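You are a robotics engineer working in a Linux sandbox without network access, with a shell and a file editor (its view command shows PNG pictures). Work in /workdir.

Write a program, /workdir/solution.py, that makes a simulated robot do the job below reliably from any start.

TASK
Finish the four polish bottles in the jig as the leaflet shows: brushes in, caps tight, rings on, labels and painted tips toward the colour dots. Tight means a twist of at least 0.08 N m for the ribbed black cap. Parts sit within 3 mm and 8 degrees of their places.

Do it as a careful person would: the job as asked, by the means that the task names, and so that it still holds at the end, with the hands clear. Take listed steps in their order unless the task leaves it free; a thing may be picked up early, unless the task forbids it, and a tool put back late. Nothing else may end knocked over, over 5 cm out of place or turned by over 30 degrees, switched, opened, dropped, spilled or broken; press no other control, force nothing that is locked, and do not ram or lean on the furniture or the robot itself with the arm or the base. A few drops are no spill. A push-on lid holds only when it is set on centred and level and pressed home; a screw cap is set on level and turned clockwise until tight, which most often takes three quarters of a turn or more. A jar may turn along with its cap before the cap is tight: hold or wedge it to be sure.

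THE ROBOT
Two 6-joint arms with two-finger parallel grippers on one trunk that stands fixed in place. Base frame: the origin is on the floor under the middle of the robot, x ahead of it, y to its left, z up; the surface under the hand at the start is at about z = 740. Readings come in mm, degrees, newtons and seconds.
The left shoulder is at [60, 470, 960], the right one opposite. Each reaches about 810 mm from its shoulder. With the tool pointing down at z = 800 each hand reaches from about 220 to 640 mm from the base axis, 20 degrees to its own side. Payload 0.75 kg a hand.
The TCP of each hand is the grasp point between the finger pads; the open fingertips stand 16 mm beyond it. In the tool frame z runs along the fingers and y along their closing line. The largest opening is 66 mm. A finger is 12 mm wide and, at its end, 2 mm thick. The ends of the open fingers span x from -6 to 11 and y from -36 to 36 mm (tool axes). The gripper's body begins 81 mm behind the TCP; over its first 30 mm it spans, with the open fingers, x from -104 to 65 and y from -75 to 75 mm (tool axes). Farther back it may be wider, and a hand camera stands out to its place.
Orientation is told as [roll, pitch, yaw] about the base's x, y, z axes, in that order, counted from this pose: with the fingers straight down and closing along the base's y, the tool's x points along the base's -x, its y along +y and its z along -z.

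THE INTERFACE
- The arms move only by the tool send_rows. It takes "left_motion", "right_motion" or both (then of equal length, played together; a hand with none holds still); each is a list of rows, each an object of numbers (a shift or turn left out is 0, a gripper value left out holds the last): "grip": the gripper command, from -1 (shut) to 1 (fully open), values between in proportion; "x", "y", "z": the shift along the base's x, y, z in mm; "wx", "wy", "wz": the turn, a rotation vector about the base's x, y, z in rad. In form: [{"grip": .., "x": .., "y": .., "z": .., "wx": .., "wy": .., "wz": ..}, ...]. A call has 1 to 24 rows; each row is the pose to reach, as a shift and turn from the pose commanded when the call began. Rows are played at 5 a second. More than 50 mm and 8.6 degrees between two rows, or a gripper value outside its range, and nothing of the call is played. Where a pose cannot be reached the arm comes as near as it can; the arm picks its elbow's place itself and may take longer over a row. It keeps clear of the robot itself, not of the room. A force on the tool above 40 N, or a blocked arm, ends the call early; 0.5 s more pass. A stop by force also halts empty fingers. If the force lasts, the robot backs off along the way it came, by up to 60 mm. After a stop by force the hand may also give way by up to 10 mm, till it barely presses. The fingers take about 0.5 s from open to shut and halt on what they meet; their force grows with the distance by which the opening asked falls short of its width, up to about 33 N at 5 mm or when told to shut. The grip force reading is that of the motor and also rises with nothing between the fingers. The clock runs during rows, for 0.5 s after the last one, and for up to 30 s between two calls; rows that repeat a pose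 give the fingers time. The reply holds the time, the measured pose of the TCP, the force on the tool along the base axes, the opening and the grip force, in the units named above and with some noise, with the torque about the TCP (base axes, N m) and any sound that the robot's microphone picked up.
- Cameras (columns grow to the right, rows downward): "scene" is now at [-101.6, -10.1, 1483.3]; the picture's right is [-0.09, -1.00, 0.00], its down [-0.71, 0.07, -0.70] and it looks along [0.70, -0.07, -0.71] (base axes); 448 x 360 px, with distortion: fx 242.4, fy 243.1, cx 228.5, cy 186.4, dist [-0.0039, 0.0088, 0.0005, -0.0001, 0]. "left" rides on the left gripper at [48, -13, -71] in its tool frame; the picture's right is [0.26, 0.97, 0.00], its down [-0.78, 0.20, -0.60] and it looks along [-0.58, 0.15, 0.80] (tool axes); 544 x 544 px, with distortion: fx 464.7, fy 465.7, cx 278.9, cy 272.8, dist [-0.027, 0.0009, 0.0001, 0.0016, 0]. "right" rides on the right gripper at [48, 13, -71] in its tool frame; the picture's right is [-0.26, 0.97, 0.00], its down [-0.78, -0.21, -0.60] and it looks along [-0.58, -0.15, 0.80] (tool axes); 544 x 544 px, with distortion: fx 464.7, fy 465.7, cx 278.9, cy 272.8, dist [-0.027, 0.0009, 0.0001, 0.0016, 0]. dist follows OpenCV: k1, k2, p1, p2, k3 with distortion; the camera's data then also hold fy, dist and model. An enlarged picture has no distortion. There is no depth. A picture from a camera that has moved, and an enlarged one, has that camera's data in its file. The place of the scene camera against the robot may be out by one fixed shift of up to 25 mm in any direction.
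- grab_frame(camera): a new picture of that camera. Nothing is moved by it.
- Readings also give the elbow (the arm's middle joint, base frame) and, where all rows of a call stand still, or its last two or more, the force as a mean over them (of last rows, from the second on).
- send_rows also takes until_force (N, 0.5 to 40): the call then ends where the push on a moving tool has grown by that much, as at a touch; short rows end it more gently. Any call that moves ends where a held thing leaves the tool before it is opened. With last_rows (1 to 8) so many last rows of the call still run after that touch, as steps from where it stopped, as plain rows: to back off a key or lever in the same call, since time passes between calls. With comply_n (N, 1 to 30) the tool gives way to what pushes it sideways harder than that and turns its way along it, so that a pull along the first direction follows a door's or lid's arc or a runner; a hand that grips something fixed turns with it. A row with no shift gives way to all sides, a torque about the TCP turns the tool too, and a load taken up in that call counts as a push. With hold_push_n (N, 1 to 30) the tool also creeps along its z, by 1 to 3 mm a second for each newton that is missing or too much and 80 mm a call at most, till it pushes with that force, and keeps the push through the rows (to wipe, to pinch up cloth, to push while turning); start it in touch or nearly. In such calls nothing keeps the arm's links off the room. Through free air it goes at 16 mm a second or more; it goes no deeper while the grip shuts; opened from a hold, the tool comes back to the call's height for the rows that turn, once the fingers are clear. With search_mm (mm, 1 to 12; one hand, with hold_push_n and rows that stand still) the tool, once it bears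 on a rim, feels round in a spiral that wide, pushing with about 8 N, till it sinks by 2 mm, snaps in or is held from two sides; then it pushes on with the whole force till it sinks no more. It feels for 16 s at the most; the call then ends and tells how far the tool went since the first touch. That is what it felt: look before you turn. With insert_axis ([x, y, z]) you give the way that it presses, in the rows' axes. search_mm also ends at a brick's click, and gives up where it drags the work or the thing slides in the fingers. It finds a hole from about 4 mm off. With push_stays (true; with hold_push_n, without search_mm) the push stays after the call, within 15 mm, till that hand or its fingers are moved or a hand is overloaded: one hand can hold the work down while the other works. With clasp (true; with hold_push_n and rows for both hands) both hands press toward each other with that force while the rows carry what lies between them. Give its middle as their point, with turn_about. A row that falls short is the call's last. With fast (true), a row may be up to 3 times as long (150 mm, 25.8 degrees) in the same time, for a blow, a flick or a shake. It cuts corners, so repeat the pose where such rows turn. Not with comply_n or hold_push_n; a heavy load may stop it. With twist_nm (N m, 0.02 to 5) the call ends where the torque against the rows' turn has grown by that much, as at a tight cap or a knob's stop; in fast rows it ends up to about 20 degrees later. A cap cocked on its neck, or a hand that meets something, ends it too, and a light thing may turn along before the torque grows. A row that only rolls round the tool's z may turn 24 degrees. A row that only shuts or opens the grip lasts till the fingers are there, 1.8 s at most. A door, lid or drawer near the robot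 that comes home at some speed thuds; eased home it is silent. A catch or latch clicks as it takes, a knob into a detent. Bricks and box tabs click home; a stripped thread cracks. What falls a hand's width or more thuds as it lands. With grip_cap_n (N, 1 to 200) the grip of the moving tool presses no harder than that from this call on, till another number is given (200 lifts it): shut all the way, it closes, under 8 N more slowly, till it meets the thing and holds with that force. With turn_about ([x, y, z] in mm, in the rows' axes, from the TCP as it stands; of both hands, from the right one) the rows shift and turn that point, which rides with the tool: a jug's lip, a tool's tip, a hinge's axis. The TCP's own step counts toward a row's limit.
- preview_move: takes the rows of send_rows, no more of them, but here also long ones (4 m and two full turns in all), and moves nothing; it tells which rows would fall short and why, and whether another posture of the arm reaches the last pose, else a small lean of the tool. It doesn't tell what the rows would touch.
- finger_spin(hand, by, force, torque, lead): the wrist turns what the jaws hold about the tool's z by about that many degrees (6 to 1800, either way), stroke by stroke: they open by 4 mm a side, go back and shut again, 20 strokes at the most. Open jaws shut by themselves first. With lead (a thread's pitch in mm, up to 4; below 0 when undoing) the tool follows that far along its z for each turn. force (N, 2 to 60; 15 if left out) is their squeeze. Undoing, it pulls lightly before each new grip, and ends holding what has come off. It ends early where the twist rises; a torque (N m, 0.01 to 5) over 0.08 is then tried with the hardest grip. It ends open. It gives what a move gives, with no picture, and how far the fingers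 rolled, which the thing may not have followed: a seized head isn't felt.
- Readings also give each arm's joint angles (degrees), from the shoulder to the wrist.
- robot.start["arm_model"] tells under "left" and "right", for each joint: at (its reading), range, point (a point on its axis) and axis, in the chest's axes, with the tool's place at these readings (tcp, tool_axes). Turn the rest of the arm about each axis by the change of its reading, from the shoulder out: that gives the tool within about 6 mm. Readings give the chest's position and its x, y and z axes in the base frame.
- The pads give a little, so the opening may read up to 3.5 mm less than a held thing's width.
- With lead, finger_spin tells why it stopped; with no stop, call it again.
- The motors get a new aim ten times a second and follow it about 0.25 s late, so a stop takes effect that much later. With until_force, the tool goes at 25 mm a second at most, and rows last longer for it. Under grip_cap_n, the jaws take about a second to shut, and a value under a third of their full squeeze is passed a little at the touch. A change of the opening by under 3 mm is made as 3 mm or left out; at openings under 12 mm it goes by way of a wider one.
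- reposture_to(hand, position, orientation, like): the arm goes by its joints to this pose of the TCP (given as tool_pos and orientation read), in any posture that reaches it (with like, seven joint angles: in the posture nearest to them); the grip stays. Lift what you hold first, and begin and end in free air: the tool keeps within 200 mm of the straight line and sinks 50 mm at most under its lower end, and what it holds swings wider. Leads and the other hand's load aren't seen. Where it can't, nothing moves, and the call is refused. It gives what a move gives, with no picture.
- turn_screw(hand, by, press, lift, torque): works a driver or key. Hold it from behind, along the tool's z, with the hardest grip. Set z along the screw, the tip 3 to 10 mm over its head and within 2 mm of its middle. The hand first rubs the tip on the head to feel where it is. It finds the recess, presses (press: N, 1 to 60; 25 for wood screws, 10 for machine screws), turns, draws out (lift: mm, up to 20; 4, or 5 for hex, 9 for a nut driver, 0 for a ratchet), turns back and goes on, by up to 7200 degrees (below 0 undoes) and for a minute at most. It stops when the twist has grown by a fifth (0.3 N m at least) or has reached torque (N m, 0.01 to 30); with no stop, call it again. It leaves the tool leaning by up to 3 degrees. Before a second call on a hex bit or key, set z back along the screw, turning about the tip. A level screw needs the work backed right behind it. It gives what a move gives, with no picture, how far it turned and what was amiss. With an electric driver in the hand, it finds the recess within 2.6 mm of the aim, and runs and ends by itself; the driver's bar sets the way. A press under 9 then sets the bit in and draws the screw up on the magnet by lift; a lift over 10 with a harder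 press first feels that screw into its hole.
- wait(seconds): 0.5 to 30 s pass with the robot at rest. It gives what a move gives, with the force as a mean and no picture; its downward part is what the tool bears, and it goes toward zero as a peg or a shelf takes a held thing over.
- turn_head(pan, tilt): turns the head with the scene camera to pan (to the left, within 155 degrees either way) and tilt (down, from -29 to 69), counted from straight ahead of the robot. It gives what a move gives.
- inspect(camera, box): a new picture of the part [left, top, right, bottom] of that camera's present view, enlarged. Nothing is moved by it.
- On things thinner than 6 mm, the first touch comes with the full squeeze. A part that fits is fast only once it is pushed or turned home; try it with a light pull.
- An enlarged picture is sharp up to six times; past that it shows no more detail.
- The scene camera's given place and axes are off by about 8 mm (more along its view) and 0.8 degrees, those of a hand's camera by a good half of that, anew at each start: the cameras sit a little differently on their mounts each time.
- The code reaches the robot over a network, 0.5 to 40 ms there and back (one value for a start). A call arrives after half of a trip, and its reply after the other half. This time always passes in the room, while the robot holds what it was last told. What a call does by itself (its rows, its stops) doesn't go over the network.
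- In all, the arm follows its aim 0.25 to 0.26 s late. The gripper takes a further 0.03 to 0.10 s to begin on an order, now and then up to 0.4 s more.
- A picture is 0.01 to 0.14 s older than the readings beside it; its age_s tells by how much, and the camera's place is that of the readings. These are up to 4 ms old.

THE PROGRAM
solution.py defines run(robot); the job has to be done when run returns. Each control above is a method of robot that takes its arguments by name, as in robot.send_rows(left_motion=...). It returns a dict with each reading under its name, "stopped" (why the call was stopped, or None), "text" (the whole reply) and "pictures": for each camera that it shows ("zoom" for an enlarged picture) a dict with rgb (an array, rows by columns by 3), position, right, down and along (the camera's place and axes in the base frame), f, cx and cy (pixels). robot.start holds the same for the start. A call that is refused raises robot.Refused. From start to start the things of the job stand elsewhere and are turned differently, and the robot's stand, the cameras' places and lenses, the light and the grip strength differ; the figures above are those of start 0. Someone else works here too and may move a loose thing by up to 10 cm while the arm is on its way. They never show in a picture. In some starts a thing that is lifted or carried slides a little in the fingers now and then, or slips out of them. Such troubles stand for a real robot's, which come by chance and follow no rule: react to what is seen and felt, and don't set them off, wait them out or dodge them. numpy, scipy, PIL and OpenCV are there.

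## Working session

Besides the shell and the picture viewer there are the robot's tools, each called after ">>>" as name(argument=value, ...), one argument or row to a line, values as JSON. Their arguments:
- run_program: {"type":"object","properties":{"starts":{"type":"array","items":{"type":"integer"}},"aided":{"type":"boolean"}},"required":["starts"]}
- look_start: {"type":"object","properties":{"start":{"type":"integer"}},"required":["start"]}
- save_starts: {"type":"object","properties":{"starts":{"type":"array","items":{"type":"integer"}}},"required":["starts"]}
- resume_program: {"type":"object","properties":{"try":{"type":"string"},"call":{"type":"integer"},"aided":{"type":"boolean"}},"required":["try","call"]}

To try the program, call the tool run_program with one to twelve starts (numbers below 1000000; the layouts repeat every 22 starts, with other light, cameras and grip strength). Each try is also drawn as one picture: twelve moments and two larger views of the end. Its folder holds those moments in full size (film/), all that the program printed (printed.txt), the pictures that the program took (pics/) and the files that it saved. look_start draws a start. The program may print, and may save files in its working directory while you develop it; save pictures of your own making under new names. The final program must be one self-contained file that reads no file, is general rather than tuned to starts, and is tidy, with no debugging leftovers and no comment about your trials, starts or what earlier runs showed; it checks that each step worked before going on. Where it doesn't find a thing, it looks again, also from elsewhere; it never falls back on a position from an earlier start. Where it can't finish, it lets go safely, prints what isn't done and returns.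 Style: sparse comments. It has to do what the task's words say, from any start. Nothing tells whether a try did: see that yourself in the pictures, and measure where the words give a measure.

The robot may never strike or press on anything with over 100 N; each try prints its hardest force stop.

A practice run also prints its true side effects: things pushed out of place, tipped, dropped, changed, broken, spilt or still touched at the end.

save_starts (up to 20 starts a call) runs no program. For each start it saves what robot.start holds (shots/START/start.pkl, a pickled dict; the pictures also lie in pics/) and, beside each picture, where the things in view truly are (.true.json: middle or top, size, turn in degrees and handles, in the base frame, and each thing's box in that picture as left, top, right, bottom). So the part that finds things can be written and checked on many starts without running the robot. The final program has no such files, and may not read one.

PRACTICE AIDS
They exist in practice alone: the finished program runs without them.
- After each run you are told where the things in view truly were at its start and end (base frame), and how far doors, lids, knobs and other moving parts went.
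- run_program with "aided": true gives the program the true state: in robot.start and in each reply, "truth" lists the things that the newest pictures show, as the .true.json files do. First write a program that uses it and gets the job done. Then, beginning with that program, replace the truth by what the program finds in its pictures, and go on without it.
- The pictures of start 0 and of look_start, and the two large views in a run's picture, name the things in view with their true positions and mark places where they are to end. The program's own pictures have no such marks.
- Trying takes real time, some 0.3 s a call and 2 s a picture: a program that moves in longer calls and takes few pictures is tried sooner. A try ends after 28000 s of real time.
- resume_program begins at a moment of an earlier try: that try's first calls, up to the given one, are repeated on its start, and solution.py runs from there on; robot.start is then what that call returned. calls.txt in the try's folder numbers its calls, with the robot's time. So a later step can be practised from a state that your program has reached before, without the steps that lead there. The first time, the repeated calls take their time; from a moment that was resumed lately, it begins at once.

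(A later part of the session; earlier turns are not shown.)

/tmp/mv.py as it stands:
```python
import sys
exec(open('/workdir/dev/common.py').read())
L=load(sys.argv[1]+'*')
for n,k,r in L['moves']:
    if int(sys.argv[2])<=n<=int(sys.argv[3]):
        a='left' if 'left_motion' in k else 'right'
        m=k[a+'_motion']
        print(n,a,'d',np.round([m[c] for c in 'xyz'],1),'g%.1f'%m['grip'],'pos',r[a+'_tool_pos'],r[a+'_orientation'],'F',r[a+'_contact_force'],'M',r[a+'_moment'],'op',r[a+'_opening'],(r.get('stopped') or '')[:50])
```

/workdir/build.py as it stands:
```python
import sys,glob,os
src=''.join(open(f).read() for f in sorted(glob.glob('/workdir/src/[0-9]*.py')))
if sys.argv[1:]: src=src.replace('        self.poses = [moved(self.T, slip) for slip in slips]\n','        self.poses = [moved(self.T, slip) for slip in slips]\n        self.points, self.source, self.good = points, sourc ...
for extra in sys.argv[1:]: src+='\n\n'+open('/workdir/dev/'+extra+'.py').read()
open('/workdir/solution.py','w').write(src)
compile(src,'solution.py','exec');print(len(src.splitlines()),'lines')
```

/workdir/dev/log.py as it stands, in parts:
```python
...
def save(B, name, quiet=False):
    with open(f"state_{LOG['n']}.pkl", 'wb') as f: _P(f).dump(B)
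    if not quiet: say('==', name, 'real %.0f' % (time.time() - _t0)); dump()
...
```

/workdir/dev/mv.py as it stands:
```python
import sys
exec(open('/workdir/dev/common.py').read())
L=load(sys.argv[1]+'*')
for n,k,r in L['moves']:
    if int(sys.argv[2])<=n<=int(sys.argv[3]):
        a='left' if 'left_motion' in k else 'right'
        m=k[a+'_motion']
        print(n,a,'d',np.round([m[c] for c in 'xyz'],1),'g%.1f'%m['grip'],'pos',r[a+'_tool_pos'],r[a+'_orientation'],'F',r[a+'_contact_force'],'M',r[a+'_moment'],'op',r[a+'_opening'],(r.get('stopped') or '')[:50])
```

```bash
cd /workdir && ./sm 044 | grep -v "SLID\|END\|secure \[\]\|twirl\|^##" | cut -c1-150; python3 build.py && grep -n "truth\|open(\|pickle\|print(\|LOG\|import " solution.py; grep -n "#" solution.py | grep -v "# ---" ; cp solution.py dev/final_candidate.py
```

```text
[998 1511s v106] TROUBLE advance ['cap', 3] the cap is not where it was seen
[64 121s v21] stopped: stopped in row 4 (left hand): the arm was blocked (hand on something outside); the commanded pose is now the measured one
[609 1030s v85] TROUBLE advance ['cap', 1] the cap is not where it was seen
[1233 1841s v122] TROUBLE advance ['ring', 2] the ring does not sit right
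[1111 1694s v108] TROUBLE advance ['ring', 0] the ring does not sit right
[1170 1799s v117] TROUBLE advance ['ring', 1] the ring does not sit right
2398 lines
5:import functools
6:import itertools
7:import os
12:import cv2
13:import numpy as np
14:from scipy.linalg import block_diag
15:from scipy.spatial import ConvexHull
16:from scipy.spatial.transform import Rotation
2398:    print(f"Not done ({job.trouble}): {', '.join(undone)}." if undone else "All four bottles are finished.")
1287:            costs += 1.5 * (angle(tools[:, :3, :3] @ (LENS - PAD), Z) < 10)  # seen end on, its tilt would not show
1298:            costs += 3.5 * (tools[:, 2, 0] > 0.2)  # the head would hide the stem from the hand's camera
```

```bash
cd /workdir && grep -l "was blocked" runs/04*_start*/log.txt; f=$(grep -l "was blocked" runs/044_start*/log.txt | head -1); r=$(basename $(dirname $f)); ./ln $r 44 80 | cut -c1-170; python3 dev/mv.py $r 52 68 | cut -c1-220; grep -c "was blocked" runs/03[6-9]*_start*/log.txt | grep -v ":0"
```

```text
runs/044_start124/log.txt
[53 102s v20] find_jig (422.3,56.3,765.0) yaw 124 tilt 0.0 remote 88 [([420.0, 56.0, 752.0], 124.0, 0)]
[53 102s v20] pull left slot 3 to [355.55 140.2 ]
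[64 121s v21] stopped: stopped in row 4 (left hand): the arm was blocked (hand on something outside); the commanded pose is now the measured one
[70 129s v23] find_jig (367.1,14.5,765.0) yaw 110 tilt 0.0 remote 9 [([366.0, 14.0, 752.0], 110.0, 0)]
[70 129s v23] pull left slot 1 to [335.91 -35.24]
54 left d [ 144.2 -429.7  -88.7] g1.0 pos [440.2, 26.8, 832.7] [-0.3, -3.7, -49.9] F [-9.8, 11.9, 0.8] M [-0.05, -0.08, -0.01] op 65.5 
56 left d [0. 0. 0.] g-1.0 pos [440.0, 25.7, 833.1] [-0.5, -3.9, -49.8] F [-2.8, 4.8, 1.3] M [0.07, 0.1, -0.05] op 0.0 
57 left d [ -1.4  -1.6 -37.5] g-1.0 pos [441.3, 22.7, 799.8] [-0.4, -4.4, -50.5] F [1.3, -1.3, 2.7] M [0.11, 0.07, 0.03] op 0.0 
58 left d [  3.2   4.4 -10.2] g-1.0 pos [437.1, 22.6, 789.2] [-0.4, -4.1, -50.3] F [-3.5, 2.8, 1.7] M [-0.02, -0.1, 0.05] op 0.0 
59 left d [1.9 0.6 0.3] g-1.0 pos [440.7, 23.7, 788.4] [-0.4, -3.7, -50.4] F [-7.6, 7.2, 1.6] M [-0.09, -0.01, 0.11] op 0.0 
60 left d [ -4.5  -4.  -17.8] g-1.0 pos [441.1, 23.2, 773.3] [-0.3, -4.4, -50.2] F [1.0, -0.8, 2.3] M [0.03, 0.13, -0.03] op 0.0 
61 left d [-23.5 -13.   -1.9] g-1.0 pos [432.3, 18.7, 771.7] [0.5, -3.8, -51.2] F [0.3, 6.1, 3.7] M [-0.26, -0.14, -0.08] op 0.0 
62 left d [-37.4 -21.8  -0.9] g-1.0 pos [413.2, 10.2, 772.9] [0.6, -1.6, -53.9] F [1.1, 12.0, 3.1] M [-0.07, -0.16, -0.04] op 0.0 
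63 left d [-41.1 -26.5  -1.7] g-1.0 pos [391.2, -6.0, 773.2] [0.1, -1.1, -56.4] F [1.8, 19.0, 13.9] M [0.16, -0.03, -0.07] op 0.0 
64 left d [-41.9 -23.5  -1.9] g-1.0 pos [382.9, -13.6, 773.0] [0.1, -1.5, -57.5] F [2.3, -3.6, -1.5] M [-0.13, -0.02, 0.08] op 0.0 stopped in row 4 (left hand): the arm was blocked 
65 left d [6.9 4.  0. ] g-1.0 pos [383.0, -13.6, 772.9] [0.1, -1.5, -58.2] F [2.4, -5.9, -0.8] M [-0.05, -0.06, 0.07] op 0.0 
66 left d [ 0.2 -0.3 69.3] g-1.0 pos [387.8, -6.8, 829.3] [0.5, -0.7, -57.7] F [-1.2, -1.0, -4.2] M [-0.05, -0.09, -0.02] op 0.0 
67 left d [-0.  0. -0.] g1.0 pos [388.1, -7.2, 830.2] [0.5, -0.8, -58.0] F [0.8, -2.7, -3.4] M [0.1, 0.04, 0.07] op 65.9 
68 left d [-91.6 463.9  78.4] g1.0 pos [303.2, 451.2, 932.0] [-0.4, -0.2, -10.6] F [5.2, -2.7, 0.1] M [0.0, 0.12, 0.09] op 65.9 
runs/036_start13/log.txt:4
runs/036_start8/log.txt:6
runs/038_start20/log.txt:6
```

>>> run_program(
  starts=[1012,1013,1014,1015,1016,1017,1018,1019,1020,1021,1022],
)

```text
start 1012: the program ran to its end; ended at 2039 s after 1328 calls; force stops 0; side effects: none; picture: runs/045_start1012/film.png
truly, at the start (base frame, mm): capping jig middle [527.0, 71.0, 752.0], turned -37.0 degrees; square pink bottle middle [625.0, 238.0, 772.0], turned 152.0 degrees; pink swatch ring middle [542.0, 348.0, 753.0], turned -90.0 degrees; square teal bottle middle [477.0, 272.0, 772.0], turned -90.0 degrees; bottle brush middle [543.0, -209.0, 778.0], turned -90.0 degrees; teal swatch ring middle [713.0, 373.0, 753.0], turned -60.0 degrees; square purple bottle middle [702.0, 277.0, 772.0], turned 101.0 degrees; bottle brush middle [609.0, -209.0, 778.0], turned -90.0 degrees; purple swatch ring middle [476.0, 348.0, 753.0], turned -90.0 degrees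; square orange bottle middle [623.0, 296.0, 772.0], turned 150.0 degrees; bottle brush middle [675.0, -209.0, 778.0], turned -90.0 degrees; orange swatch ring middle [538.0, 293.0, 753.0], turned -14.0 degrees; ribbed black cap middle [396.0, -312.0, 750.0], turned -11.0 degrees; ribbed black cap middle [530.0, -243.0, 758.0], turned 138.0 degrees; ribbed black cap middle [432.0, -275.0, 755.0], turned 119.0 degrees; ribbed black cap middle [446.0, -241.0, 758.0], turned -25.0 degrees
truly, at the end (base frame, mm): capping jig middle [328.0, 23.0, 752.0], turned -73.0 degrees; square pink bottle middle [299.0, 127.0, 773.0], turned -74.0 degrees; pink swatch ring middle [289.0, 125.0, 790.0], turned -74.0 degrees; square teal bottle middle [320.0, 59.0, 773.0], turned -73.0 degrees; teal swatch ring middle [311.0, 56.0, 790.0], turned -74.0 degrees; square purple bottle middle [340.0, -11.0, 773.0], turned -73.0 degrees; purple swatch ring middle [330.0, -13.0, 790.0], turned -74.0 degrees; square orange bottle middle [361.0, -79.0, 773.0], turned -73.0 degrees; orange swatch ring middle [352.0, -82.0, 790.0], turned -73.0 degrees; ribbed black cap middle [299.0, 127.0, 803.0], turned 127.0 degrees; ribbed black cap middle [340.0, -11.0, 803.0], turned -22.0 degrees; ribbed black cap middle [320.0, 59.0, 803.0], turned 57.0 degrees; ribbed black cap middle [361.0, -79.0, 803.0], turned 92.0 degrees; black powder jar middle [446.0, -490.0, 761.0], turned -90.0 degrees; purple powder jar middle [446.0, -555.0, 761.0], turned -90.0 degrees; yellow powder jar middle [511.0, -490.0, 761.0], turned -90.0 degrees
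All four bottles are finished.

start 1013: the program ran to its end; ended at 1969 s after 1284 calls; force stops 0; side effects: none; picture: runs/045_start1013/film.png
truly, at the start (base frame, mm): capping jig middle [538.0, 131.0, 752.0], turned 13.0 degrees; square pink bottle middle [609.0, 272.0, 772.0], turned -90.0 degrees; pink swatch ring middle [542.0, 348.0, 753.0], turned -90.0 degrees; square teal bottle middle [477.0, 272.0, 772.0], turned -90.0 degrees; bottle brush middle [543.0, -209.0, 778.0], turned -90.0 degrees; teal swatch ring middle [686.0, 369.0, 753.0], turned 0.0 degrees; square purple bottle middle [669.0, 243.0, 772.0], turned -24.0 degrees; bottle brush middle [609.0, -209.0, 778.0], turned -90.0 degrees; purple swatch ring middle [476.0, 348.0, 753.0], turned -90.0 degrees; square orange bottle middle [543.0, 272.0, 772.0], turned -90.0 degrees; bottle brush middle [675.0, -209.0, 778.0], turned -90.0 degrees; orange swatch ring middle [608.0, 348.0, 753.0], turned -90.0 degrees; ribbed black cap middle [496.0, -156.0, 754.0], turned 46.0 degrees; ribbed black cap middle [427.0, -161.0, 750.0], turned 153.0 degrees; ribbed black cap middle [459.0, -339.0, 750.0], turned -56.0 degrees; ribbed black cap middle [498.0, -295.0, 758.0], turned 150.0 degrees
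truly, at the end (base frame, mm): capping jig middle [353.0, -15.0, 752.0], turned 60.0 degrees; square pink bottle middle [296.0, -106.0, 773.0], turned 60.0 degrees; pink swatch ring middle [306.0, -111.0, 790.0], turned 60.0 degrees; square teal bottle middle [333.0, -44.0, 773.0], turned 60.0 degrees; teal swatch ring middle [343.0, -49.0, 790.0], turned 60.0 degrees; square purple bottle middle [368.0, 19.0, 773.0], turned 60.0 degrees; purple swatch ring middle [377.0, 14.0, 790.0], turned 60.0 degrees; square orange bottle middle [404.0, 81.0, 773.0], turned 60.0 degrees; orange swatch ring middle [414.0, 76.0, 790.0], turned 62.0 degrees; ribbed black cap middle [404.0, 81.0, 803.0], turned 165.0 degrees; ribbed black cap middle [368.0, 19.0, 803.0], turned 24.0 degrees; ribbed black cap middle [296.0, -106.0, 803.0], turned 180.0 degrees; ribbed black cap middle [333.0, -44.0, 803.0], turned -56.0 degrees; black powder jar middle [446.0, -490.0, 761.0], turned -90.0 degrees; purple powder jar middle [446.0, -555.0, 761.0], turned -90.0 degrees; yellow powder jar middle [511.0, -490.0, 761.0], turned -90.0 degrees
All four bottles are finished.

start 1014: the program ran to its end; ended at 1976 s after 1259 calls; force stops 0; side effects: none; picture: runs/045_start1014/film.png
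truly, at the start (base frame, mm): capping jig middle [552.0, -5.0, 752.0], turned 156.0 degrees; square pink bottle middle [614.0, 304.0, 772.0], turned -18.0 degrees; bottle brush middle [472.0, -197.0, 778.0], turned -90.0 degrees; pink swatch ring middle [673.0, 313.0, 753.0], turned 88.0 degrees; square teal bottle middle [477.0, 272.0, 772.0], turned -90.0 degrees; bottle brush middle [538.0, -197.0, 778.0], turned -90.0 degrees; teal swatch ring middle [708.0, 381.0, 754.0], turned -9.0 degrees; square purple bottle middle [557.0, 323.0, 772.0], turned -68.0 degrees; bottle brush middle [604.0, -196.0, 778.0], turned -90.0 degrees; purple swatch ring middle [620.0, 365.0, 753.0], turned -82.0 degrees; square orange bottle middle [552.0, 241.0, 772.0], turned 4.0 degrees; bottle brush middle [670.0, -196.0, 778.0], turned -90.0 degrees; orange swatch ring middle [538.0, 386.0, 754.0], turned -14.0 degrees; ribbed black cap middle [491.0, -251.0, 758.0], turned 108.0 degrees; ribbed black cap middle [539.0, -269.0, 766.0], turned -90.0 degrees; ribbed black cap middle [493.0, -395.0, 750.0], turned -85.0 degrees
truly, at the end (base frame, mm): capping jig middle [358.0, 15.0, 752.0], turned 113.0 degrees; square pink bottle middle [398.0, -86.0, 773.0], turned 113.0 degrees; pink swatch ring middle [409.0, -82.0, 790.0], turned 113.0 degrees; square teal bottle middle [369.0, -19.0, 773.0], turned 113.0 degrees; teal swatch ring middle [379.0, -14.0, 790.0], turned 113.0 degrees; square purple bottle middle [340.0, 47.0, 773.0], turned 113.0 degrees; purple swatch ring middle [350.0, 50.0, 790.0], turned 112.0 degrees; square orange bottle middle [312.0, 113.0, 773.0], turned 113.0 degrees; orange swatch ring middle [322.0, 117.0, 790.0], turned 113.0 degrees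; ribbed black cap middle [340.0, 47.0, 803.0], turned -24.0 degrees; ribbed black cap middle [312.0, 113.0, 803.0], turned 175.0 degrees; ribbed black cap middle [369.0, -19.0, 803.0], turned 37.0 degrees; ribbed black cap middle [398.0, -86.0, 803.0], turned 94.0 degrees; black powder jar middle [446.0, -490.0, 761.0], turned -90.0 degrees; purple powder jar middle [446.0, -555.0, 761.0], turned -90.0 degrees; yellow powder jar middle [511.0, -490.0, 761.0], turned -90.0 degrees
All four bottles are finished.

start 1015: the program ran to its end; ended at 2249 s after 1459 calls; force stops 0; side effects: none; picture: runs/045_start1015/film.png
truly, at the start (base frame, mm): capping jig middle [566.0, 30.0, 752.0], turned -90.0 degrees; square pink bottle middle [526.0, 223.0, 769.0], turned -46.0 degrees; bottle brush middle [477.0, -209.0, 778.0], turned -90.0 degrees; pink swatch ring middle [551.0, 301.0, 753.0], turned -105.0 degrees; square teal bottle middle [476.0, 293.0, 772.0], turned 149.0 degrees; bottle brush middle [543.0, -209.0, 778.0], turned -90.0 degrees; teal swatch ring middle [674.0, 348.0, 753.0], turned -90.0 degrees; square purple bottle middle [630.0, 297.0, 772.0], turned -136.0 degrees; bottle brush middle [609.0, -209.0, 778.0], turned -90.0 degrees; purple swatch ring middle [477.0, 364.0, 753.0], turned -95.0 degrees; square orange bottle middle [647.0, 203.0, 754.0], turned -142.0 degrees; bottle brush middle [675.0, -209.0, 778.0], turned -90.0 degrees; orange swatch ring middle [575.0, 401.0, 747.0], turned -176.0 degrees; ribbed black cap middle [544.0, -291.0, 758.0], turned -129.0 degrees; ribbed black cap middle [398.0, -200.0, 750.0], turned -2.0 degrees; ribbed black cap middle [483.0, -264.0, 758.0], turned 65.0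 degrees
truly, at the end (base frame, mm): capping jig middle [360.0, 15.0, 752.0], turned -76.0 degrees; square pink bottle middle [336.0, 121.0, 773.0], turned -76.0 degrees; pink swatch ring middle [325.0, 119.0, 790.0], turned -76.0 degrees; square teal bottle middle [354.0, 51.0, 773.0], turned -76.0 degrees; teal swatch ring middle [344.0, 48.0, 790.0], turned -74.0 degrees; square purple bottle middle [371.0, -19.0, 773.0], turned -76.0 degrees; purple swatch ring middle [361.0, -22.0, 790.0], turned -76.0 degrees; square orange bottle middle [389.0, -90.0, 773.0], turned -76.0 degrees; orange swatch ring middle [378.0, -93.0, 790.0], turned -76.0 degrees; ribbed black cap middle [371.0, -19.0, 803.0], turned -61.0 degrees; ribbed black cap middle [336.0, 121.0, 803.0], turned 148.0 degrees; ribbed black cap middle [354.0, 51.0, 803.0], turned -62.0 degrees; ribbed black cap middle [389.0, -90.0, 803.0], turned 177.0 degrees; black powder jar middle [446.0, -490.0, 761.0], turned -90.0 degrees; purple powder jar middle [446.0, -555.0, 761.0], turned -90.0 degrees; yellow powder jar middle [511.0, -490.0, 761.0], turned -90.0 degrees
All four bottles are finished.

start 1016: the program ran to its end; ended at 2104 s after 1375 calls; force stops 0; side effects: none; picture: runs/045_start1016/film.png
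truly, at the start (base frame, mm): capping jig middle [544.0, -64.0, 752.0], turned -171.0 degrees; square pink bottle middle [485.0, 290.0, 772.0], turned -171.0 degrees; pink swatch ring middle [487.0, 232.0, 753.0], turned -11.0 degrees; square teal bottle middle [577.0, 420.0, 754.0], turned -106.0 degrees; teal swatch ring middle [593.0, 311.0, 753.0], turned 27.0 degrees; square purple bottle middle [529.0, 308.0, 772.0], turned -92.0 degrees; purple swatch ring middle [476.0, 348.0, 753.0], turned -90.0 degrees; square orange bottle middle [624.0, 221.0, 768.0], turned 142.0 degrees; orange swatch ring middle [690.0, 278.0, 753.0], turned -25.0 degrees; ribbed black cap middle [495.0, -252.0, 758.0], turned 85.0 degrees; ribbed black cap middle [398.0, -271.0, 750.0], turned -23.0 degrees; ribbed black cap middle [555.0, -324.0, 755.0], turned -59.0 degrees; ribbed black cap middle [675.0, -281.0, 766.0], turned -90.0 degrees; purple powder jar middle [446.0, -555.0, 761.0], turned -90.0 degrees; silver glitter pot middle [451.0, -765.0, 753.0], turned -90.0 degrees; stepped side middle [539.0, -671.0, 801.0], turned -90.0 degrees
truly, at the end (base frame, mm): capping jig middle [354.0, -41.0, 752.0], turned -125.0 degrees; square pink bottle middle [417.0, 46.0, 773.0], turned -125.0 degrees; pink swatch ring middle [409.0, 51.0, 790.0], turned -125.0 degrees; square teal bottle middle [376.0, -13.0, 773.0], turned -124.0 degrees; teal swatch ring middle [368.0, -7.0, 790.0], turned -125.0 degrees; square purple bottle middle [335.0, -72.0, 773.0], turned -125.0 degrees; purple swatch ring middle [327.0, -66.0, 790.0], turned -125.0 degrees; square orange bottle middle [294.0, -132.0, 773.0], turned -125.0 degrees; orange swatch ring middle [285.0, -126.0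, 790.0], turned -125.0 degrees; ribbed black cap middle [294.0, -132.0, 803.0], turned 134.0 degrees; ribbed black cap middle [417.0, 46.0, 803.0], turned 64.0 degrees; ribbed black cap middle [376.0, -13.0, 803.0], turned -40.0 degrees; ribbed black cap middle [335.0, -72.0, 803.0], turned 131.0 degrees; black powder jar middle [446.0, -490.0, 761.0], turned -90.0 degrees; purple powder jar middle [446.0, -555.0, 761.0], turned -90.0 degrees; yellow powder jar middle [511.0, -490.0, 761.0], turned -90.0 degrees
All four bottles are finished.

start 1017: the program ran to its end; ended at 2091 s after 1348 calls; force stops 0; side effects: none; picture: runs/045_start1017/film.png
truly, at the start (base frame, mm): capping jig middle [530.0, 61.0, 752.0], turned 42.0 degrees; square pink bottle middle [493.0, 342.0, 772.0], turned 163.0 degrees; bottle brush middle [477.0, -209.0, 778.0], turned -90.0 degrees; pink swatch ring middle [585.0, 376.0, 753.0], turned -38.0 degrees; square teal bottle middle [514.0, 421.0, 754.0], turned -81.0 degrees; bottle brush middle [543.0, -209.0, 778.0], turned -90.0 degrees; teal swatch ring middle [680.0, 329.0, 753.0], turned 56.0 degrees; square purple bottle middle [485.0, 261.0, 772.0], turned -42.0 degrees; bottle brush middle [609.0, -209.0, 778.0], turned -90.0 degrees; purple swatch ring middle [641.0, 402.0, 747.0], turned -176.0 degrees; square orange bottle middle [553.0, 294.0, 772.0], turned 67.0 degrees; bottle brush middle [675.0, -209.0, 778.0], turned -90.0 degrees; orange swatch ring middle [556.0, 223.0, 749.0], turned -62.0 degrees; ribbed black cap middle [444.0, -129.0, 750.0], turned -49.0 degrees; ribbed black cap middle [518.0, -258.0, 758.0], turned 133.0 degrees; ribbed black cap middle [498.0, -304.0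, 758.0], turned 132.0 degrees
truly, at the end (base frame, mm): capping jig middle [315.0, -7.0, 752.0], turned 82.0 degrees; square pink bottle middle [298.0, -114.0, 773.0], turned 82.0 degrees; pink swatch ring middle [309.0, -115.0, 790.0], turned 82.0 degrees; square teal bottle middle [308.0, -43.0, 773.0], turned 82.0 degrees; teal swatch ring middle [318.0, -45.0, 790.0], turned 79.0 degrees; square purple bottle middle [317.0, 29.0, 773.0], turned 82.0 degrees; purple swatch ring middle [328.0, 30.0, 790.0], turned 92.0 degrees; square orange bottle middle [327.0, 100.0, 773.0], turned 83.0 degrees; orange swatch ring middle [338.0, 99.0, 790.0], turned 85.0 degrees; ribbed black cap middle [317.0, 29.0, 803.0], turned 146.0 degrees; ribbed black cap middle [308.0, -43.0, 803.0], turned -7.0 degrees; ribbed black cap middle [298.0, -114.0, 803.0], turned -28.0 degrees; ribbed black cap middle [327.0, 100.0, 803.0], turned -48.0 degrees; black powder jar middle [446.0, -490.0, 761.0], turned -90.0 degrees; purple powder jar middle [446.0, -555.0, 761.0], turned -90.0 degrees; yellow powder jar middle [511.0, -490.0, 761.0], turned -90.0 degrees
All four bottles are finished.

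start 1018: the program ran to its end; ended at 2124 s after 1374 calls; force stops 0; side effects: none; picture: runs/045_start1018/film.png
truly, at the start (base frame, mm): capping jig middle [566.0, -39.0, 752.0], turned -6.0 degrees; square pink bottle middle [645.0, 267.0, 772.0], turned 3.0 degrees; pink swatch ring middle [542.0, 348.0, 753.0], turned -90.0 degrees; square teal bottle middle [466.0, 195.0, 754.0], turned -99.0 degrees; teal swatch ring middle [635.0, 395.0, 749.0], turned 108.0 degrees; square purple bottle middle [705.0, 300.0, 772.0], turned 171.0 degrees; purple swatch ring middle [476.0, 348.0, 753.0], turned -90.0 degrees; square orange bottle middle [707.0, 353.0, 772.0], turned 112.0 degrees; orange swatch ring middle [554.0, 289.0, 753.0], turned 142.0 degrees; ribbed black cap middle [532.0, -367.0, 750.0], turned 108.0 degrees; ribbed black cap middle [531.0, -170.0, 757.0], turned 83.0 degrees; ribbed black cap middle [448.0, -244.0, 758.0], turned -89.0 degrees; ribbed black cap middle [530.0, -278.0, 758.0], turned 157.0 degrees; bottle board middle [576.0, 310.0, 744.0], turned -90.0 degrees; purple powder jar middle [446.0, -555.0, 761.0], turned -90.0 degrees; stepped side middle [539.0, -619.0, 801.0], turned -90.0 degrees
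truly, at the end (base frame, mm): capping jig middle [329.0, -18.0, 752.0], turned 69.0 degrees; square pink bottle middle [289.0, -118.0, 773.0], turned 69.0 degrees; pink swatch ring middle [299.0, -122.0, 790.0], turned 69.0 degrees; square teal bottle middle [313.0, -50.0, 773.0], turned 69.0 degrees; teal swatch ring middle [322.0, -53.0, 790.0], turned 69.0 degrees; square purple bottle middle [339.0, 17.0, 773.0], turned 69.0 degrees; purple swatch ring middle [349.0, 14.0, 790.0], turned 70.0 degrees; square orange bottle middle [364.0, 85.0, 773.0], turned 69.0 degrees; orange swatch ring middle [374.0, 80.0, 790.0], turned 69.0 degrees; ribbed black cap middle [313.0, -50.0, 803.0], turned -131.0 degrees; ribbed black cap middle [364.0, 85.0, 803.0], turned -108.0 degrees; ribbed black cap middle [289.0, -118.0, 803.0], turned 93.0 degrees; ribbed black cap middle [339.0, 17.0, 803.0], turned -30.0 degrees; black powder jar middle [446.0, -490.0, 761.0], turned -90.0 degrees; purple powder jar middle [446.0, -555.0, 761.0], turned -90.0 degrees; yellow powder jar middle [511.0, -490.0, 761.0], turned -90.0 degrees
All four bottles are finished.

start 1019: the program ran to its end; ended at 2120 s after 1385 calls; force stops 0; side effects: none; picture: runs/045_start1019/film.png
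truly, at the start (base frame, mm): capping jig middle [548.0, -37.0, 752.0], turned 168.0 degrees; square pink bottle middle [620.0, 267.0, 772.0], turned -88.0 degrees; bottle brush middle [477.0, -209.0, 778.0], turned -90.0 degrees; pink swatch ring middle [628.0, 226.0, 751.0], turned 89.0 degrees; square teal bottle middle [488.0, 263.0, 772.0], turned -88.0 degrees; bottle brush middle [543.0, -209.0, 778.0], turned -90.0 degrees; teal swatch ring middle [704.0, 275.0, 753.0], turned 8.0 degrees; square purple bottle middle [562.0, 312.0, 772.0], turned 131.0 degrees; bottle brush middle [609.0, -209.0, 778.0], turned -90.0 degrees; purple swatch ring middle [494.0, 390.0, 747.0], turned -137.0 degrees; square orange bottle middle [554.0, 265.0, 772.0], turned -88.0 degrees; bottle brush middle [675.0, -209.0, 778.0], turned -90.0 degrees; orange swatch ring middle [580.0, 392.0, 748.0], turned 134.0 degrees; ribbed black cap middle [505.0, -294.0, 758.0], turned 21.0 degrees; ribbed black cap middle [563.0, -359.0, 750.0], turned 92.0 degrees; ribbed black cap middle [444.0, -286.0, 758.0], turned 4.0 degrees
truly, at the end (base frame, mm): capping jig middle [344.0, 15.0, 752.0], turned 106.0 degrees; square pink bottle middle [372.0, -89.0, 773.0], turned 107.0 degrees; pink swatch ring middle [382.0, -87.0, 790.0], turned 106.0 degrees; square teal bottle middle [352.0, -20.0, 773.0], turned 107.0 degrees; teal swatch ring middle [363.0, -17.0, 790.0], turned 106.0 degrees; square purple bottle middle [331.0, 49.0, 773.0], turned 107.0 degrees; purple swatch ring middle [342.0, 51.0, 790.0], turned 107.0 degrees; square orange bottle middle [311.0, 118.0, 773.0], turned 107.0 degrees; orange swatch ring middle [320.0, 122.0, 790.0], turned 114.0 degrees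; ribbed black cap middle [331.0, 49.0, 803.0], turned -52.0 degrees; ribbed black cap middle [311.0, 118.0, 803.0], turned 92.0 degrees; ribbed black cap middle [352.0, -20.0, 803.0], turned -54.0 degrees; ribbed black cap middle [372.0, -89.0, 803.0], turned -38.0 degrees; black powder jar middle [446.0, -490.0, 761.0], turned -90.0 degrees; purple powder jar middle [446.0, -555.0, 761.0], turned -90.0 degrees; yellow powder jar middle [511.0, -490.0, 761.0], turned -90.0 degrees
All four bottles are finished.

start 1020: the program ran to its end; ended at 2228 s after 1460 calls; force stops 0; side effects: none; picture: runs/045_start1020/film.png
truly, at the start (base frame, mm): capping jig middle [553.0, 94.0, 752.0], turned -6.0 degrees; square pink bottle middle [606.0, 270.0, 772.0], turned -88.0 degrees; pink swatch ring middle [536.0, 343.0, 753.0], turned -88.0 degrees; square teal bottle middle [474.0, 265.0, 772.0], turned -88.0 degrees; bottle brush middle [543.0, -209.0, 778.0], turned -90.0 degrees; teal swatch ring middle [649.0, 369.0, 753.0], turned 86.0 degrees; square purple bottle middle [713.0, 203.0, 754.0], turned 27.0 degrees; bottle brush middle [609.0, -209.0, 778.0], turned -90.0 degrees; purple swatch ring middle [470.0, 341.0, 753.0], turned -88.0 degrees; square orange bottle middle [527.0, 252.0, 772.0], turned 153.0 degrees; bottle brush middle [675.0, -209.0, 778.0], turned -90.0 degrees; orange swatch ring middle [602.0, 314.0, 753.0], turned -78.0 degrees; ribbed black cap middle [546.0, -245.0, 758.0], turned 117.0 degrees; ribbed black cap middle [419.0, -273.0, 750.0], turned -175.0 degrees; ribbed black cap middle [543.0, -305.0, 758.0], turned 148.0 degrees; ribbed black cap middle [461.0, -360.0, 750.0], turned 52.0 degrees
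truly, at the end (base frame, mm): capping jig middle [333.0, 9.0, 752.0], turned -76.0 degrees; square pink bottle middle [310.0, 115.0, 773.0], turned -77.0 degrees; pink swatch ring middle [300.0, 113.0, 790.0], turned -76.0 degrees; square teal bottle middle [328.0, 45.0, 773.0], turned -75.0 degrees; teal swatch ring middle [317.0, 43.0, 790.0], turned -77.0 degrees; square purple bottle middle [344.0, -25.0, 773.0], turned -77.0 degrees; purple swatch ring middle [334.0, -27.0, 790.0], turned -77.0 degrees; square orange bottle middle [361.0, -95.0, 773.0], turned -75.0 degrees; orange swatch ring middle [350.0, -97.0, 790.0], turned -75.0 degrees; ribbed black cap middle [361.0, -95.0, 803.0], turned -15.0 degrees; ribbed black cap middle [310.0, 115.0, 803.0], turned -71.0 degrees; ribbed black cap middle [344.0, -25.0, 803.0], turned -61.0 degrees; ribbed black cap middle [328.0, 45.0, 803.0], turned 119.0 degrees; black powder jar middle [446.0, -490.0, 761.0], turned -90.0 degrees; purple powder jar middle [446.0, -555.0, 761.0], turned -90.0 degrees; yellow powder jar middle [511.0, -490.0, 761.0], turned -90.0 degrees
All four bottles are finished.

start 1021: the program ran to its end; ended at 1964 s after 1282 calls; force stops 0; side effects: none; picture: runs/045_start1021/film.png
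truly, at the start (base frame, mm): capping jig middle [555.0, -5.0, 752.0], turned -131.0 degrees; square pink bottle middle [592.0, 262.0, 772.0], turned 151.0 degrees; pink swatch ring middle [542.0, 348.0, 753.0], turned -90.0 degrees; square teal bottle middle [478.0, 315.0, 772.0], turned -142.0 degrees; bottle brush middle [543.0, -209.0, 778.0], turned -90.0 degrees; teal swatch ring middle [682.0, 377.0, 753.0], turned 150.0 degrees; square purple bottle middle [644.0, 192.0, 754.0], turned 175.0 degrees; bottle brush middle [609.0, -209.0, 778.0], turned -90.0 degrees; purple swatch ring middle [528.0, 392.0, 751.0], turned -94.0 degrees; square orange bottle middle [543.0, 272.0, 772.0], turned -90.0 degrees; bottle brush middle [675.0, -209.0, 778.0], turned -90.0 degrees; orange swatch ring middle [598.0, 331.0, 753.0], turned -172.0 degrees; ribbed black cap middle [520.0, -306.0, 758.0], turned 51.0 degrees; ribbed black cap middle [368.0, -200.0, 750.0], turned 169.0 degrees; ribbed black cap middle [609.0, -281.0, 766.0], turned -90.0 degrees; ribbed black cap middle [365.0, -341.0, 750.0], turned -144.0 degrees
truly, at the end (base frame, mm): capping jig middle [318.0, -7.0, 752.0], turned -109.0 degrees; square pink bottle middle [356.0, 95.0, 773.0], turned -109.0 degrees; pink swatch ring middle [346.0, 99.0, 790.0], turned -109.0 degrees; square teal bottle middle [333.0, 26.0, 773.0], turned -109.0 degrees; teal swatch ring middle [323.0, 29.0, 790.0], turned -106.0 degrees; square purple bottle middle [309.0, -41.0, 773.0], turned -109.0 degrees; purple swatch ring middle [299.0, -37.0, 790.0], turned -109.0 degrees; square orange bottle middle [286.0, -109.0, 773.0], turned -109.0 degrees; orange swatch ring middle [277.0, -106.0, 790.0], turned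 -108.0 degrees; ribbed black cap middle [309.0, -41.0, 803.0], turned -64.0 degrees; ribbed black cap middle [333.0, 26.0, 803.0], turned -74.0 degrees; ribbed black cap middle [286.0, -109.0, 803.0], turned 97.0 degrees; ribbed black cap middle [356.0, 95.0, 803.0], turned 24.0 degrees; black powder jar middle [446.0, -490.0, 761.0], turned -90.0 degrees; purple powder jar middle [446.0, -555.0, 761.0], turned -90.0 degrees; yellow powder jar middle [511.0, -490.0, 761.0], turned -90.0 degrees
All four bottles are finished.

start 1022: the program ran to its end; ended at 1924 s after 1249 calls; force stops 0; side effects: none; picture: runs/045_start1022/film.png
truly, at the start (base frame, mm): capping jig middle [537.0, -16.0, 752.0], turned 148.0 degrees; square pink bottle middle [639.0, 297.0, 772.0], turned -146.0 degrees; pink swatch ring middle [515.0, 402.0, 747.0], turned -175.0 degrees; square teal bottle middle [454.0, 199.0, 754.0], turned -127.0 degrees; bottle brush middle [538.0, -206.0, 778.0], turned -89.0 degrees; teal swatch ring middle [716.0, 375.0, 751.0], turned 164.0 degrees; square purple bottle middle [704.0, 254.0, 772.0], turned -42.0 degrees; bottle brush middle [604.0, -205.0, 778.0], turned -89.0 degrees; purple swatch ring middle [542.0, 337.0, 753.0], turned 170.0 degrees; square orange bottle middle [477.0, 344.0, 772.0], turned -84.0 degrees; bottle brush middle [670.0, -204.0, 778.0], turned -89.0 degrees; orange swatch ring middle [534.0, 235.0, 754.0], turned 143.0 degrees; ribbed black cap middle [459.0, -288.0, 758.0], turned -102.0 degrees; ribbed black cap middle [539.0, -278.0, 766.0], turned -89.0 degrees; ribbed black cap middle [605.0, -277.0, 766.0], turned -89.0 degrees; ribbed black cap middle [524.0, -239.0,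 758.0], turned 11.0 degrees
truly, at the end (base frame, mm): capping jig middle [346.0, 9.0, 752.0], turned 119.0 degrees; square pink bottle middle [396.0, -87.0, 773.0], turned 119.0 degrees; pink swatch ring middle [405.0, -83.0, 790.0], turned 118.0 degrees; square teal bottle middle [361.0, -24.0, 773.0], turned 119.0 degrees; teal swatch ring middle [372.0, -19.0, 790.0], turned 119.0 degrees; square purple bottle middle [326.0, 40.0, 773.0], turned 119.0 degrees; purple swatch ring middle [335.0, 45.0, 790.0], turned 119.0 degrees; square orange bottle middle [290.0, 102.0, 773.0], turned 119.0 degrees; orange swatch ring middle [300.0, 108.0, 790.0], turned 118.0 degrees; ribbed black cap middle [290.0, 102.0, 803.0], turned -61.0 degrees; ribbed black cap middle [396.0, -87.0, 803.0], turned -61.0 degrees; ribbed black cap middle [326.0, 40.0, 803.0], turned -48.0 degrees; ribbed black cap middle [361.0, -24.0, 803.0], turned -63.0 degrees; black powder jar middle [446.0, -490.0, 761.0], turned -90.0 degrees; purple powder jar middle [446.0, -555.0, 761.0], turned -90.0 degrees; yellow powder jar middle [511.0, -490.0, 761.0], turned -90.0 degrees
All four bottles are finished.
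```

```bash
cd /workdir && ls runs/045_start1019/pics/*.png | tail -8; ls runs/045_start1017/pics/*.png | tail -22; tail -12 runs/045_start1019/calls.txt | cut -c1-150; cat runs/045_start1019/pics/$(ls runs/045_start1019/pics | grep json | tail -1) | head -c 600
```

```text
runs/045_start1019/pics/820_zoom.png
runs/045_start1019/pics/830_zoom.png
runs/045_start1019/pics/858_zoom.png
runs/045_start1019/pics/975_zoom.png
runs/045_start1019/pics/979_zoom.png
runs/045_start1019/pics/981_zoom.png
runs/045_start1019/pics/983_zoom.png
runs/045_start1019/pics/993_zoom.png
runs/045_start1017/pics/514_zoom.png
runs/045_start1017/pics/519_zoom.png
runs/045_start1017/pics/521_zoom.png
runs/045_start1017/pics/524_zoom.png
runs/045_start1017/pics/534_zoom.png
runs/045_start1017/pics/569_zoom.png
runs/045_start1017/pics/685_zoom.png
runs/045_start1017/pics/687_zoom.png
runs/045_start1017/pics/689_zoom.png
runs/045_start1017/pics/692_zoom.png
runs/045_start1017/pics/701_zoom.png
runs/045_start1017/pics/711_zoom.png
runs/045_start1017/pics/720_zoom.png
runs/045_start1017/pics/750_zoom.png
runs/045_start1017/pics/867_zoom.png
runs/045_start1017/pics/869_zoom.png
runs/045_start1017/pics/871_zoom.png
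runs/045_start1017/pics/873_zoom.png
runs/045_start1017/pics/883_zoom.png
runs/045_start1017/pics/893_zoom.png
runs/045_start1017/pics/903_zoom.png
runs/045_start1017/pics/935_zoom.png
1374 2098.4 s send_rows
1375 2099.2 s send_rows
1376 2099.9 s send_rows
1377 2101.2 s send_rows
1378 2103.3 s send_rows
1379 2104.5 s send_rows
1380 2109.0 s send_rows
1381 2109.0 s inspect
1382 2111.5 s send_rows
1383 2111.5 s inspect
1384 2117.2 s send_rows
1385 2119.5 s send_rows
{"position": [341.1, -278.5, 857.2], "right": [-0.9047, -0.4234, -0.0459], "down": [-0.3682, 0.7234, 0.5841], "along": [-0.214, 0.5453, -0.8104], "f": 455.8, "cx": 280.1, "cy": 272.8, "age_s": 0.024}
```

```bash
cd /workdir && ls runs/045_start1019/pics/ | grep png | sort -n | tail -8 | tr '\n' ' '; ls runs/045_start1017/pics/ | grep png | sort -n | tail -24 | tr '\n' ' '; python3 - <<'EOF'
import glob,os
from PIL import Image,ImageDraw
def last(r,n): return sorted(glob.glob(f'/workdir/runs/{r}/pics/*.png'),key=lambda f:int(os.path.basename(f).split('_')[0]))[-n:]
fs=last('045_start1019',4)+last('045_start1017',12)[:12]
S=300
c=Image.new('RGB',(4*S,S*4))
for i,f in enumerate(fs):
    im=Image.open(f).resize((S,S)); ImageDraw.Draw(im).text((4,4),f.split('/')[-3][-4:]+' '+os.path.basename(f),fill=(255,255,0)); c.paste(im,(i%4*S,i//4*S))
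c.save('/workdir/m1.png')
EOF
```

```text
1400_zoom.png 1404_zoom.png 1412_zoom.png 1430_zoom.png 1432_zoom.png 1435_zoom.png 1450_zoom.png 1452_zoom.png 1219_zoom.png 1221_zoom.png 1223_zoom.png 1226_zoom.png 1238_zoom.png 1273_zoom.png 1278_zoom.png 1281_zoom.png 1287_zoom.png 1298_zoom.png 1320_zoom.png 1322_zoom.png 1327_zoom.png 1329_zoom.png 1332_zoom.png 1343_zoom.png 1365_zoom.png 1367_zoom.png 1369_zoom.png 1371_zoom.png 1376_zoom.png 1386_zoom.png 1412_zoom.png 1414_zoom.png 
```

View /workdir/m1.png

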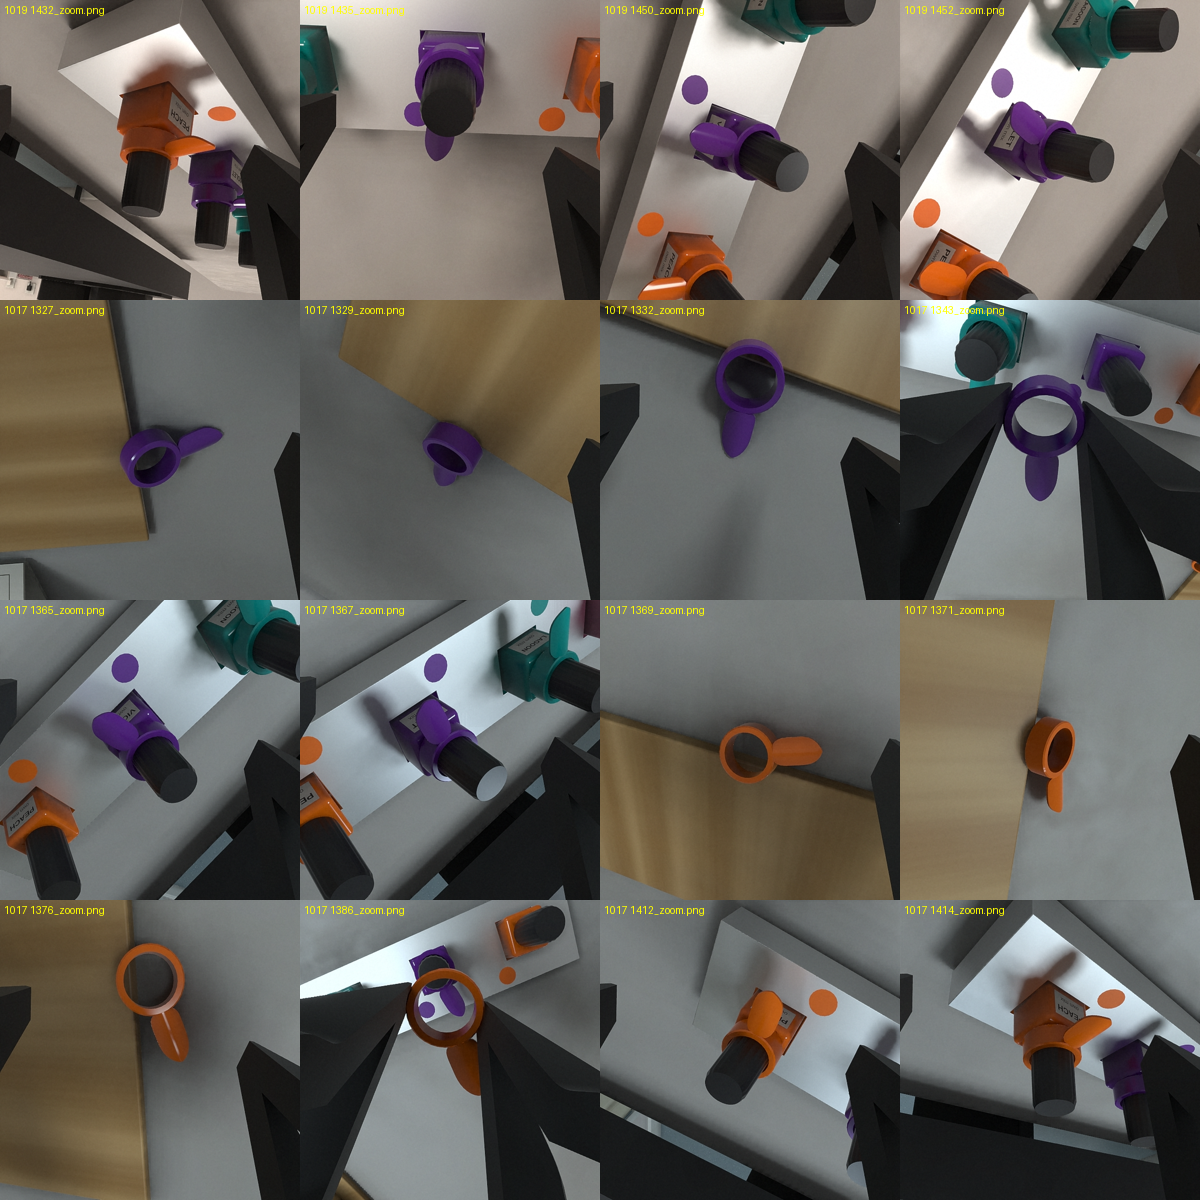

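```bash
cd /workdir && sed -n 8,80p dev/common.py | cut -c1-260
```

```text
def canvas(v,sc=1): return cv2.resize(np.uint8(np.clip(v.image,0,255)),None,fx=sc,fy=sc,interpolation=cv2.INTER_CUBIC)
def dots_on(im,uv,col=(255,0,0),sc=1,r=1.0):
    for p in uv:
        if np.all(np.abs(p)<5000): cv2.circle(im,(int(((p[0]+.5)*sc-.5)*16),int(((p[1]+.5)*sc-.5)*16)),int(16*r),col,-1,cv2.LINE_AA,4)
    return im
def fit_on(im,v,f,sc=1,k=0):
    if f.count:
        m=f.source==k;uv=v.project(f.points[m]);g=f.good[m];dots_on(im,uv[g>.6],(0,255,0),sc);dots_on(im,uv[(g<=.6)&(g>.3)],(255,255,0),sc);dots_on(im,uv[g<=.3],(255,0,0),sc)
    return im
def text_on(im,t,y=14): cv2.putText(im,t,(3,y),0,.45,(0,0,0),3);cv2.putText(im,t,(3,y),0,.45,(255,255,0),1);return im
def show(ims,nc=2,out='/workdir/m1.png',sc=1):
    h=max(i.shape[0] for i in ims);w=max(i.shape[1] for i in ims)
    W=np.zeros((h*((len(ims)+nc-1)//nc),w*nc,3),np.uint8)
    for k,i in enumerate(ims): W[(k//nc)*h:(k//nc)*h+i.shape[0],(k%nc)*w:(k%nc)*w+i.shape[1]]=i
    if sc!=1: W=cv2.resize(W,None,fx=sc,fy=sc,interpolation=cv2.INTER_AREA)
    cv2.imwrite(out,W[...,::-1])
def load(run):
    d=glob.glob(f'/workdir/runs/{run}')[0];L=pickle.load(open(d+'/log.pkl','rb'))
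    fs=sorted(glob.glob(d+'/pics/*_zoom.png'),key=lambda f:int(os.path.basename(f).split('_')[0]))
    for v,f in zip(L['views'],fs[len(fs)-len(L['views'])==1:]): v['file']=f
    for v in L['views']: v['wb']=v['balance'] if 'balance' in v else _wb(d,v['cam'])
    return L
import functools
@functools.cache
def _wb(d,cam): return white_balance(cv2.imread(f'{d}/pics/000_{cam}.png')[...,::-1])
def view_of(v):
    w=View(cv2.imread(v['file'])[...,::-1]*v['wb'],v['f'],v['c'],v['T'],[Body(fingers(v['opening']),v['tool'])] if v['cam']!='scene' else [],4 if v['cam']=='scene' else 1.5);w.meta=v;return w

def state(run,n):
    class U(pickle.Unpickler):
        def persistent_load(s,k): return None if k in('robot','none') else globals()[k]
    return U(open(glob.glob(f'/workdir/runs/{run}')[0]+f'/state_{n}.pkl','rb')).load()
def replay(L,i,sc=1):
    """The picture with the edge points of all the fits that were made first on it."""
    v=L['views'][i];w=view_of(v);im=canvas(w,sc);t=[]
    for name,uv,g,score in v.get('fits',[]):
        dots_on(im,uv[g>.6],(0,255,0),sc);dots_on(im,uv[(g<=.6)&(g>.3)],(255,255,0),sc);dots_on(im,uv[g<=.3],(255,0,0),sc);t.append(f'{name[:4]} {score:.2f}')
    return text_on(im,f"{i} {v['tag']} "+' '.join(t))
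def relocate(B,L,part,ids):
    """Runs locate on logged pictures."""
    it=iter(ids)
    def watch(*a,**k):
        try: return view_of(L['views'][next(it)])
        except StopIteration: return view_of(L['views'][ids[-1]])
    B.watch=watch
    d=detect
    def det(*a,**k):
        f=d(*a,**k); print('   detect',f and round(f.score,2),f and np.round(f.scores,2)); return f
    globals()['detect']=det
    try: B.locate(part)
    except Trouble as t: print(t)
    finally: globals()['detect']=d
    print(part.colour,part.kind,part.at,'tilt %.0f'%angle(part.T[:3,2],Z),part.oriented)
def refix(B):
    B.fixtures=[STAND]; B.find_board=lambda s,side:B.boards[side<0]; B.head.look=lambda *a:None
    g=globals(); r=g['racked_brushes']; keep=list(B.parts); g['racked_brushes']=lambda *a:[]
    B.find_boards(); g['racked_brushes']=r; B.parts=keep
def told(B,m,part): return f'{m.arm.name} final {m.final} cost {m.cost:.1f} w {m.width} open {m.opening:.0f} tilt {angle((part.T@m.reach)[:3,2],-Z):.0f}/{angle((m.target@m.grasp)[:3,2],-Z):.0f} q {m.arm.joints(part.T@m.reach)} {m.arm.joints(m.target@m.grasp)}'
```

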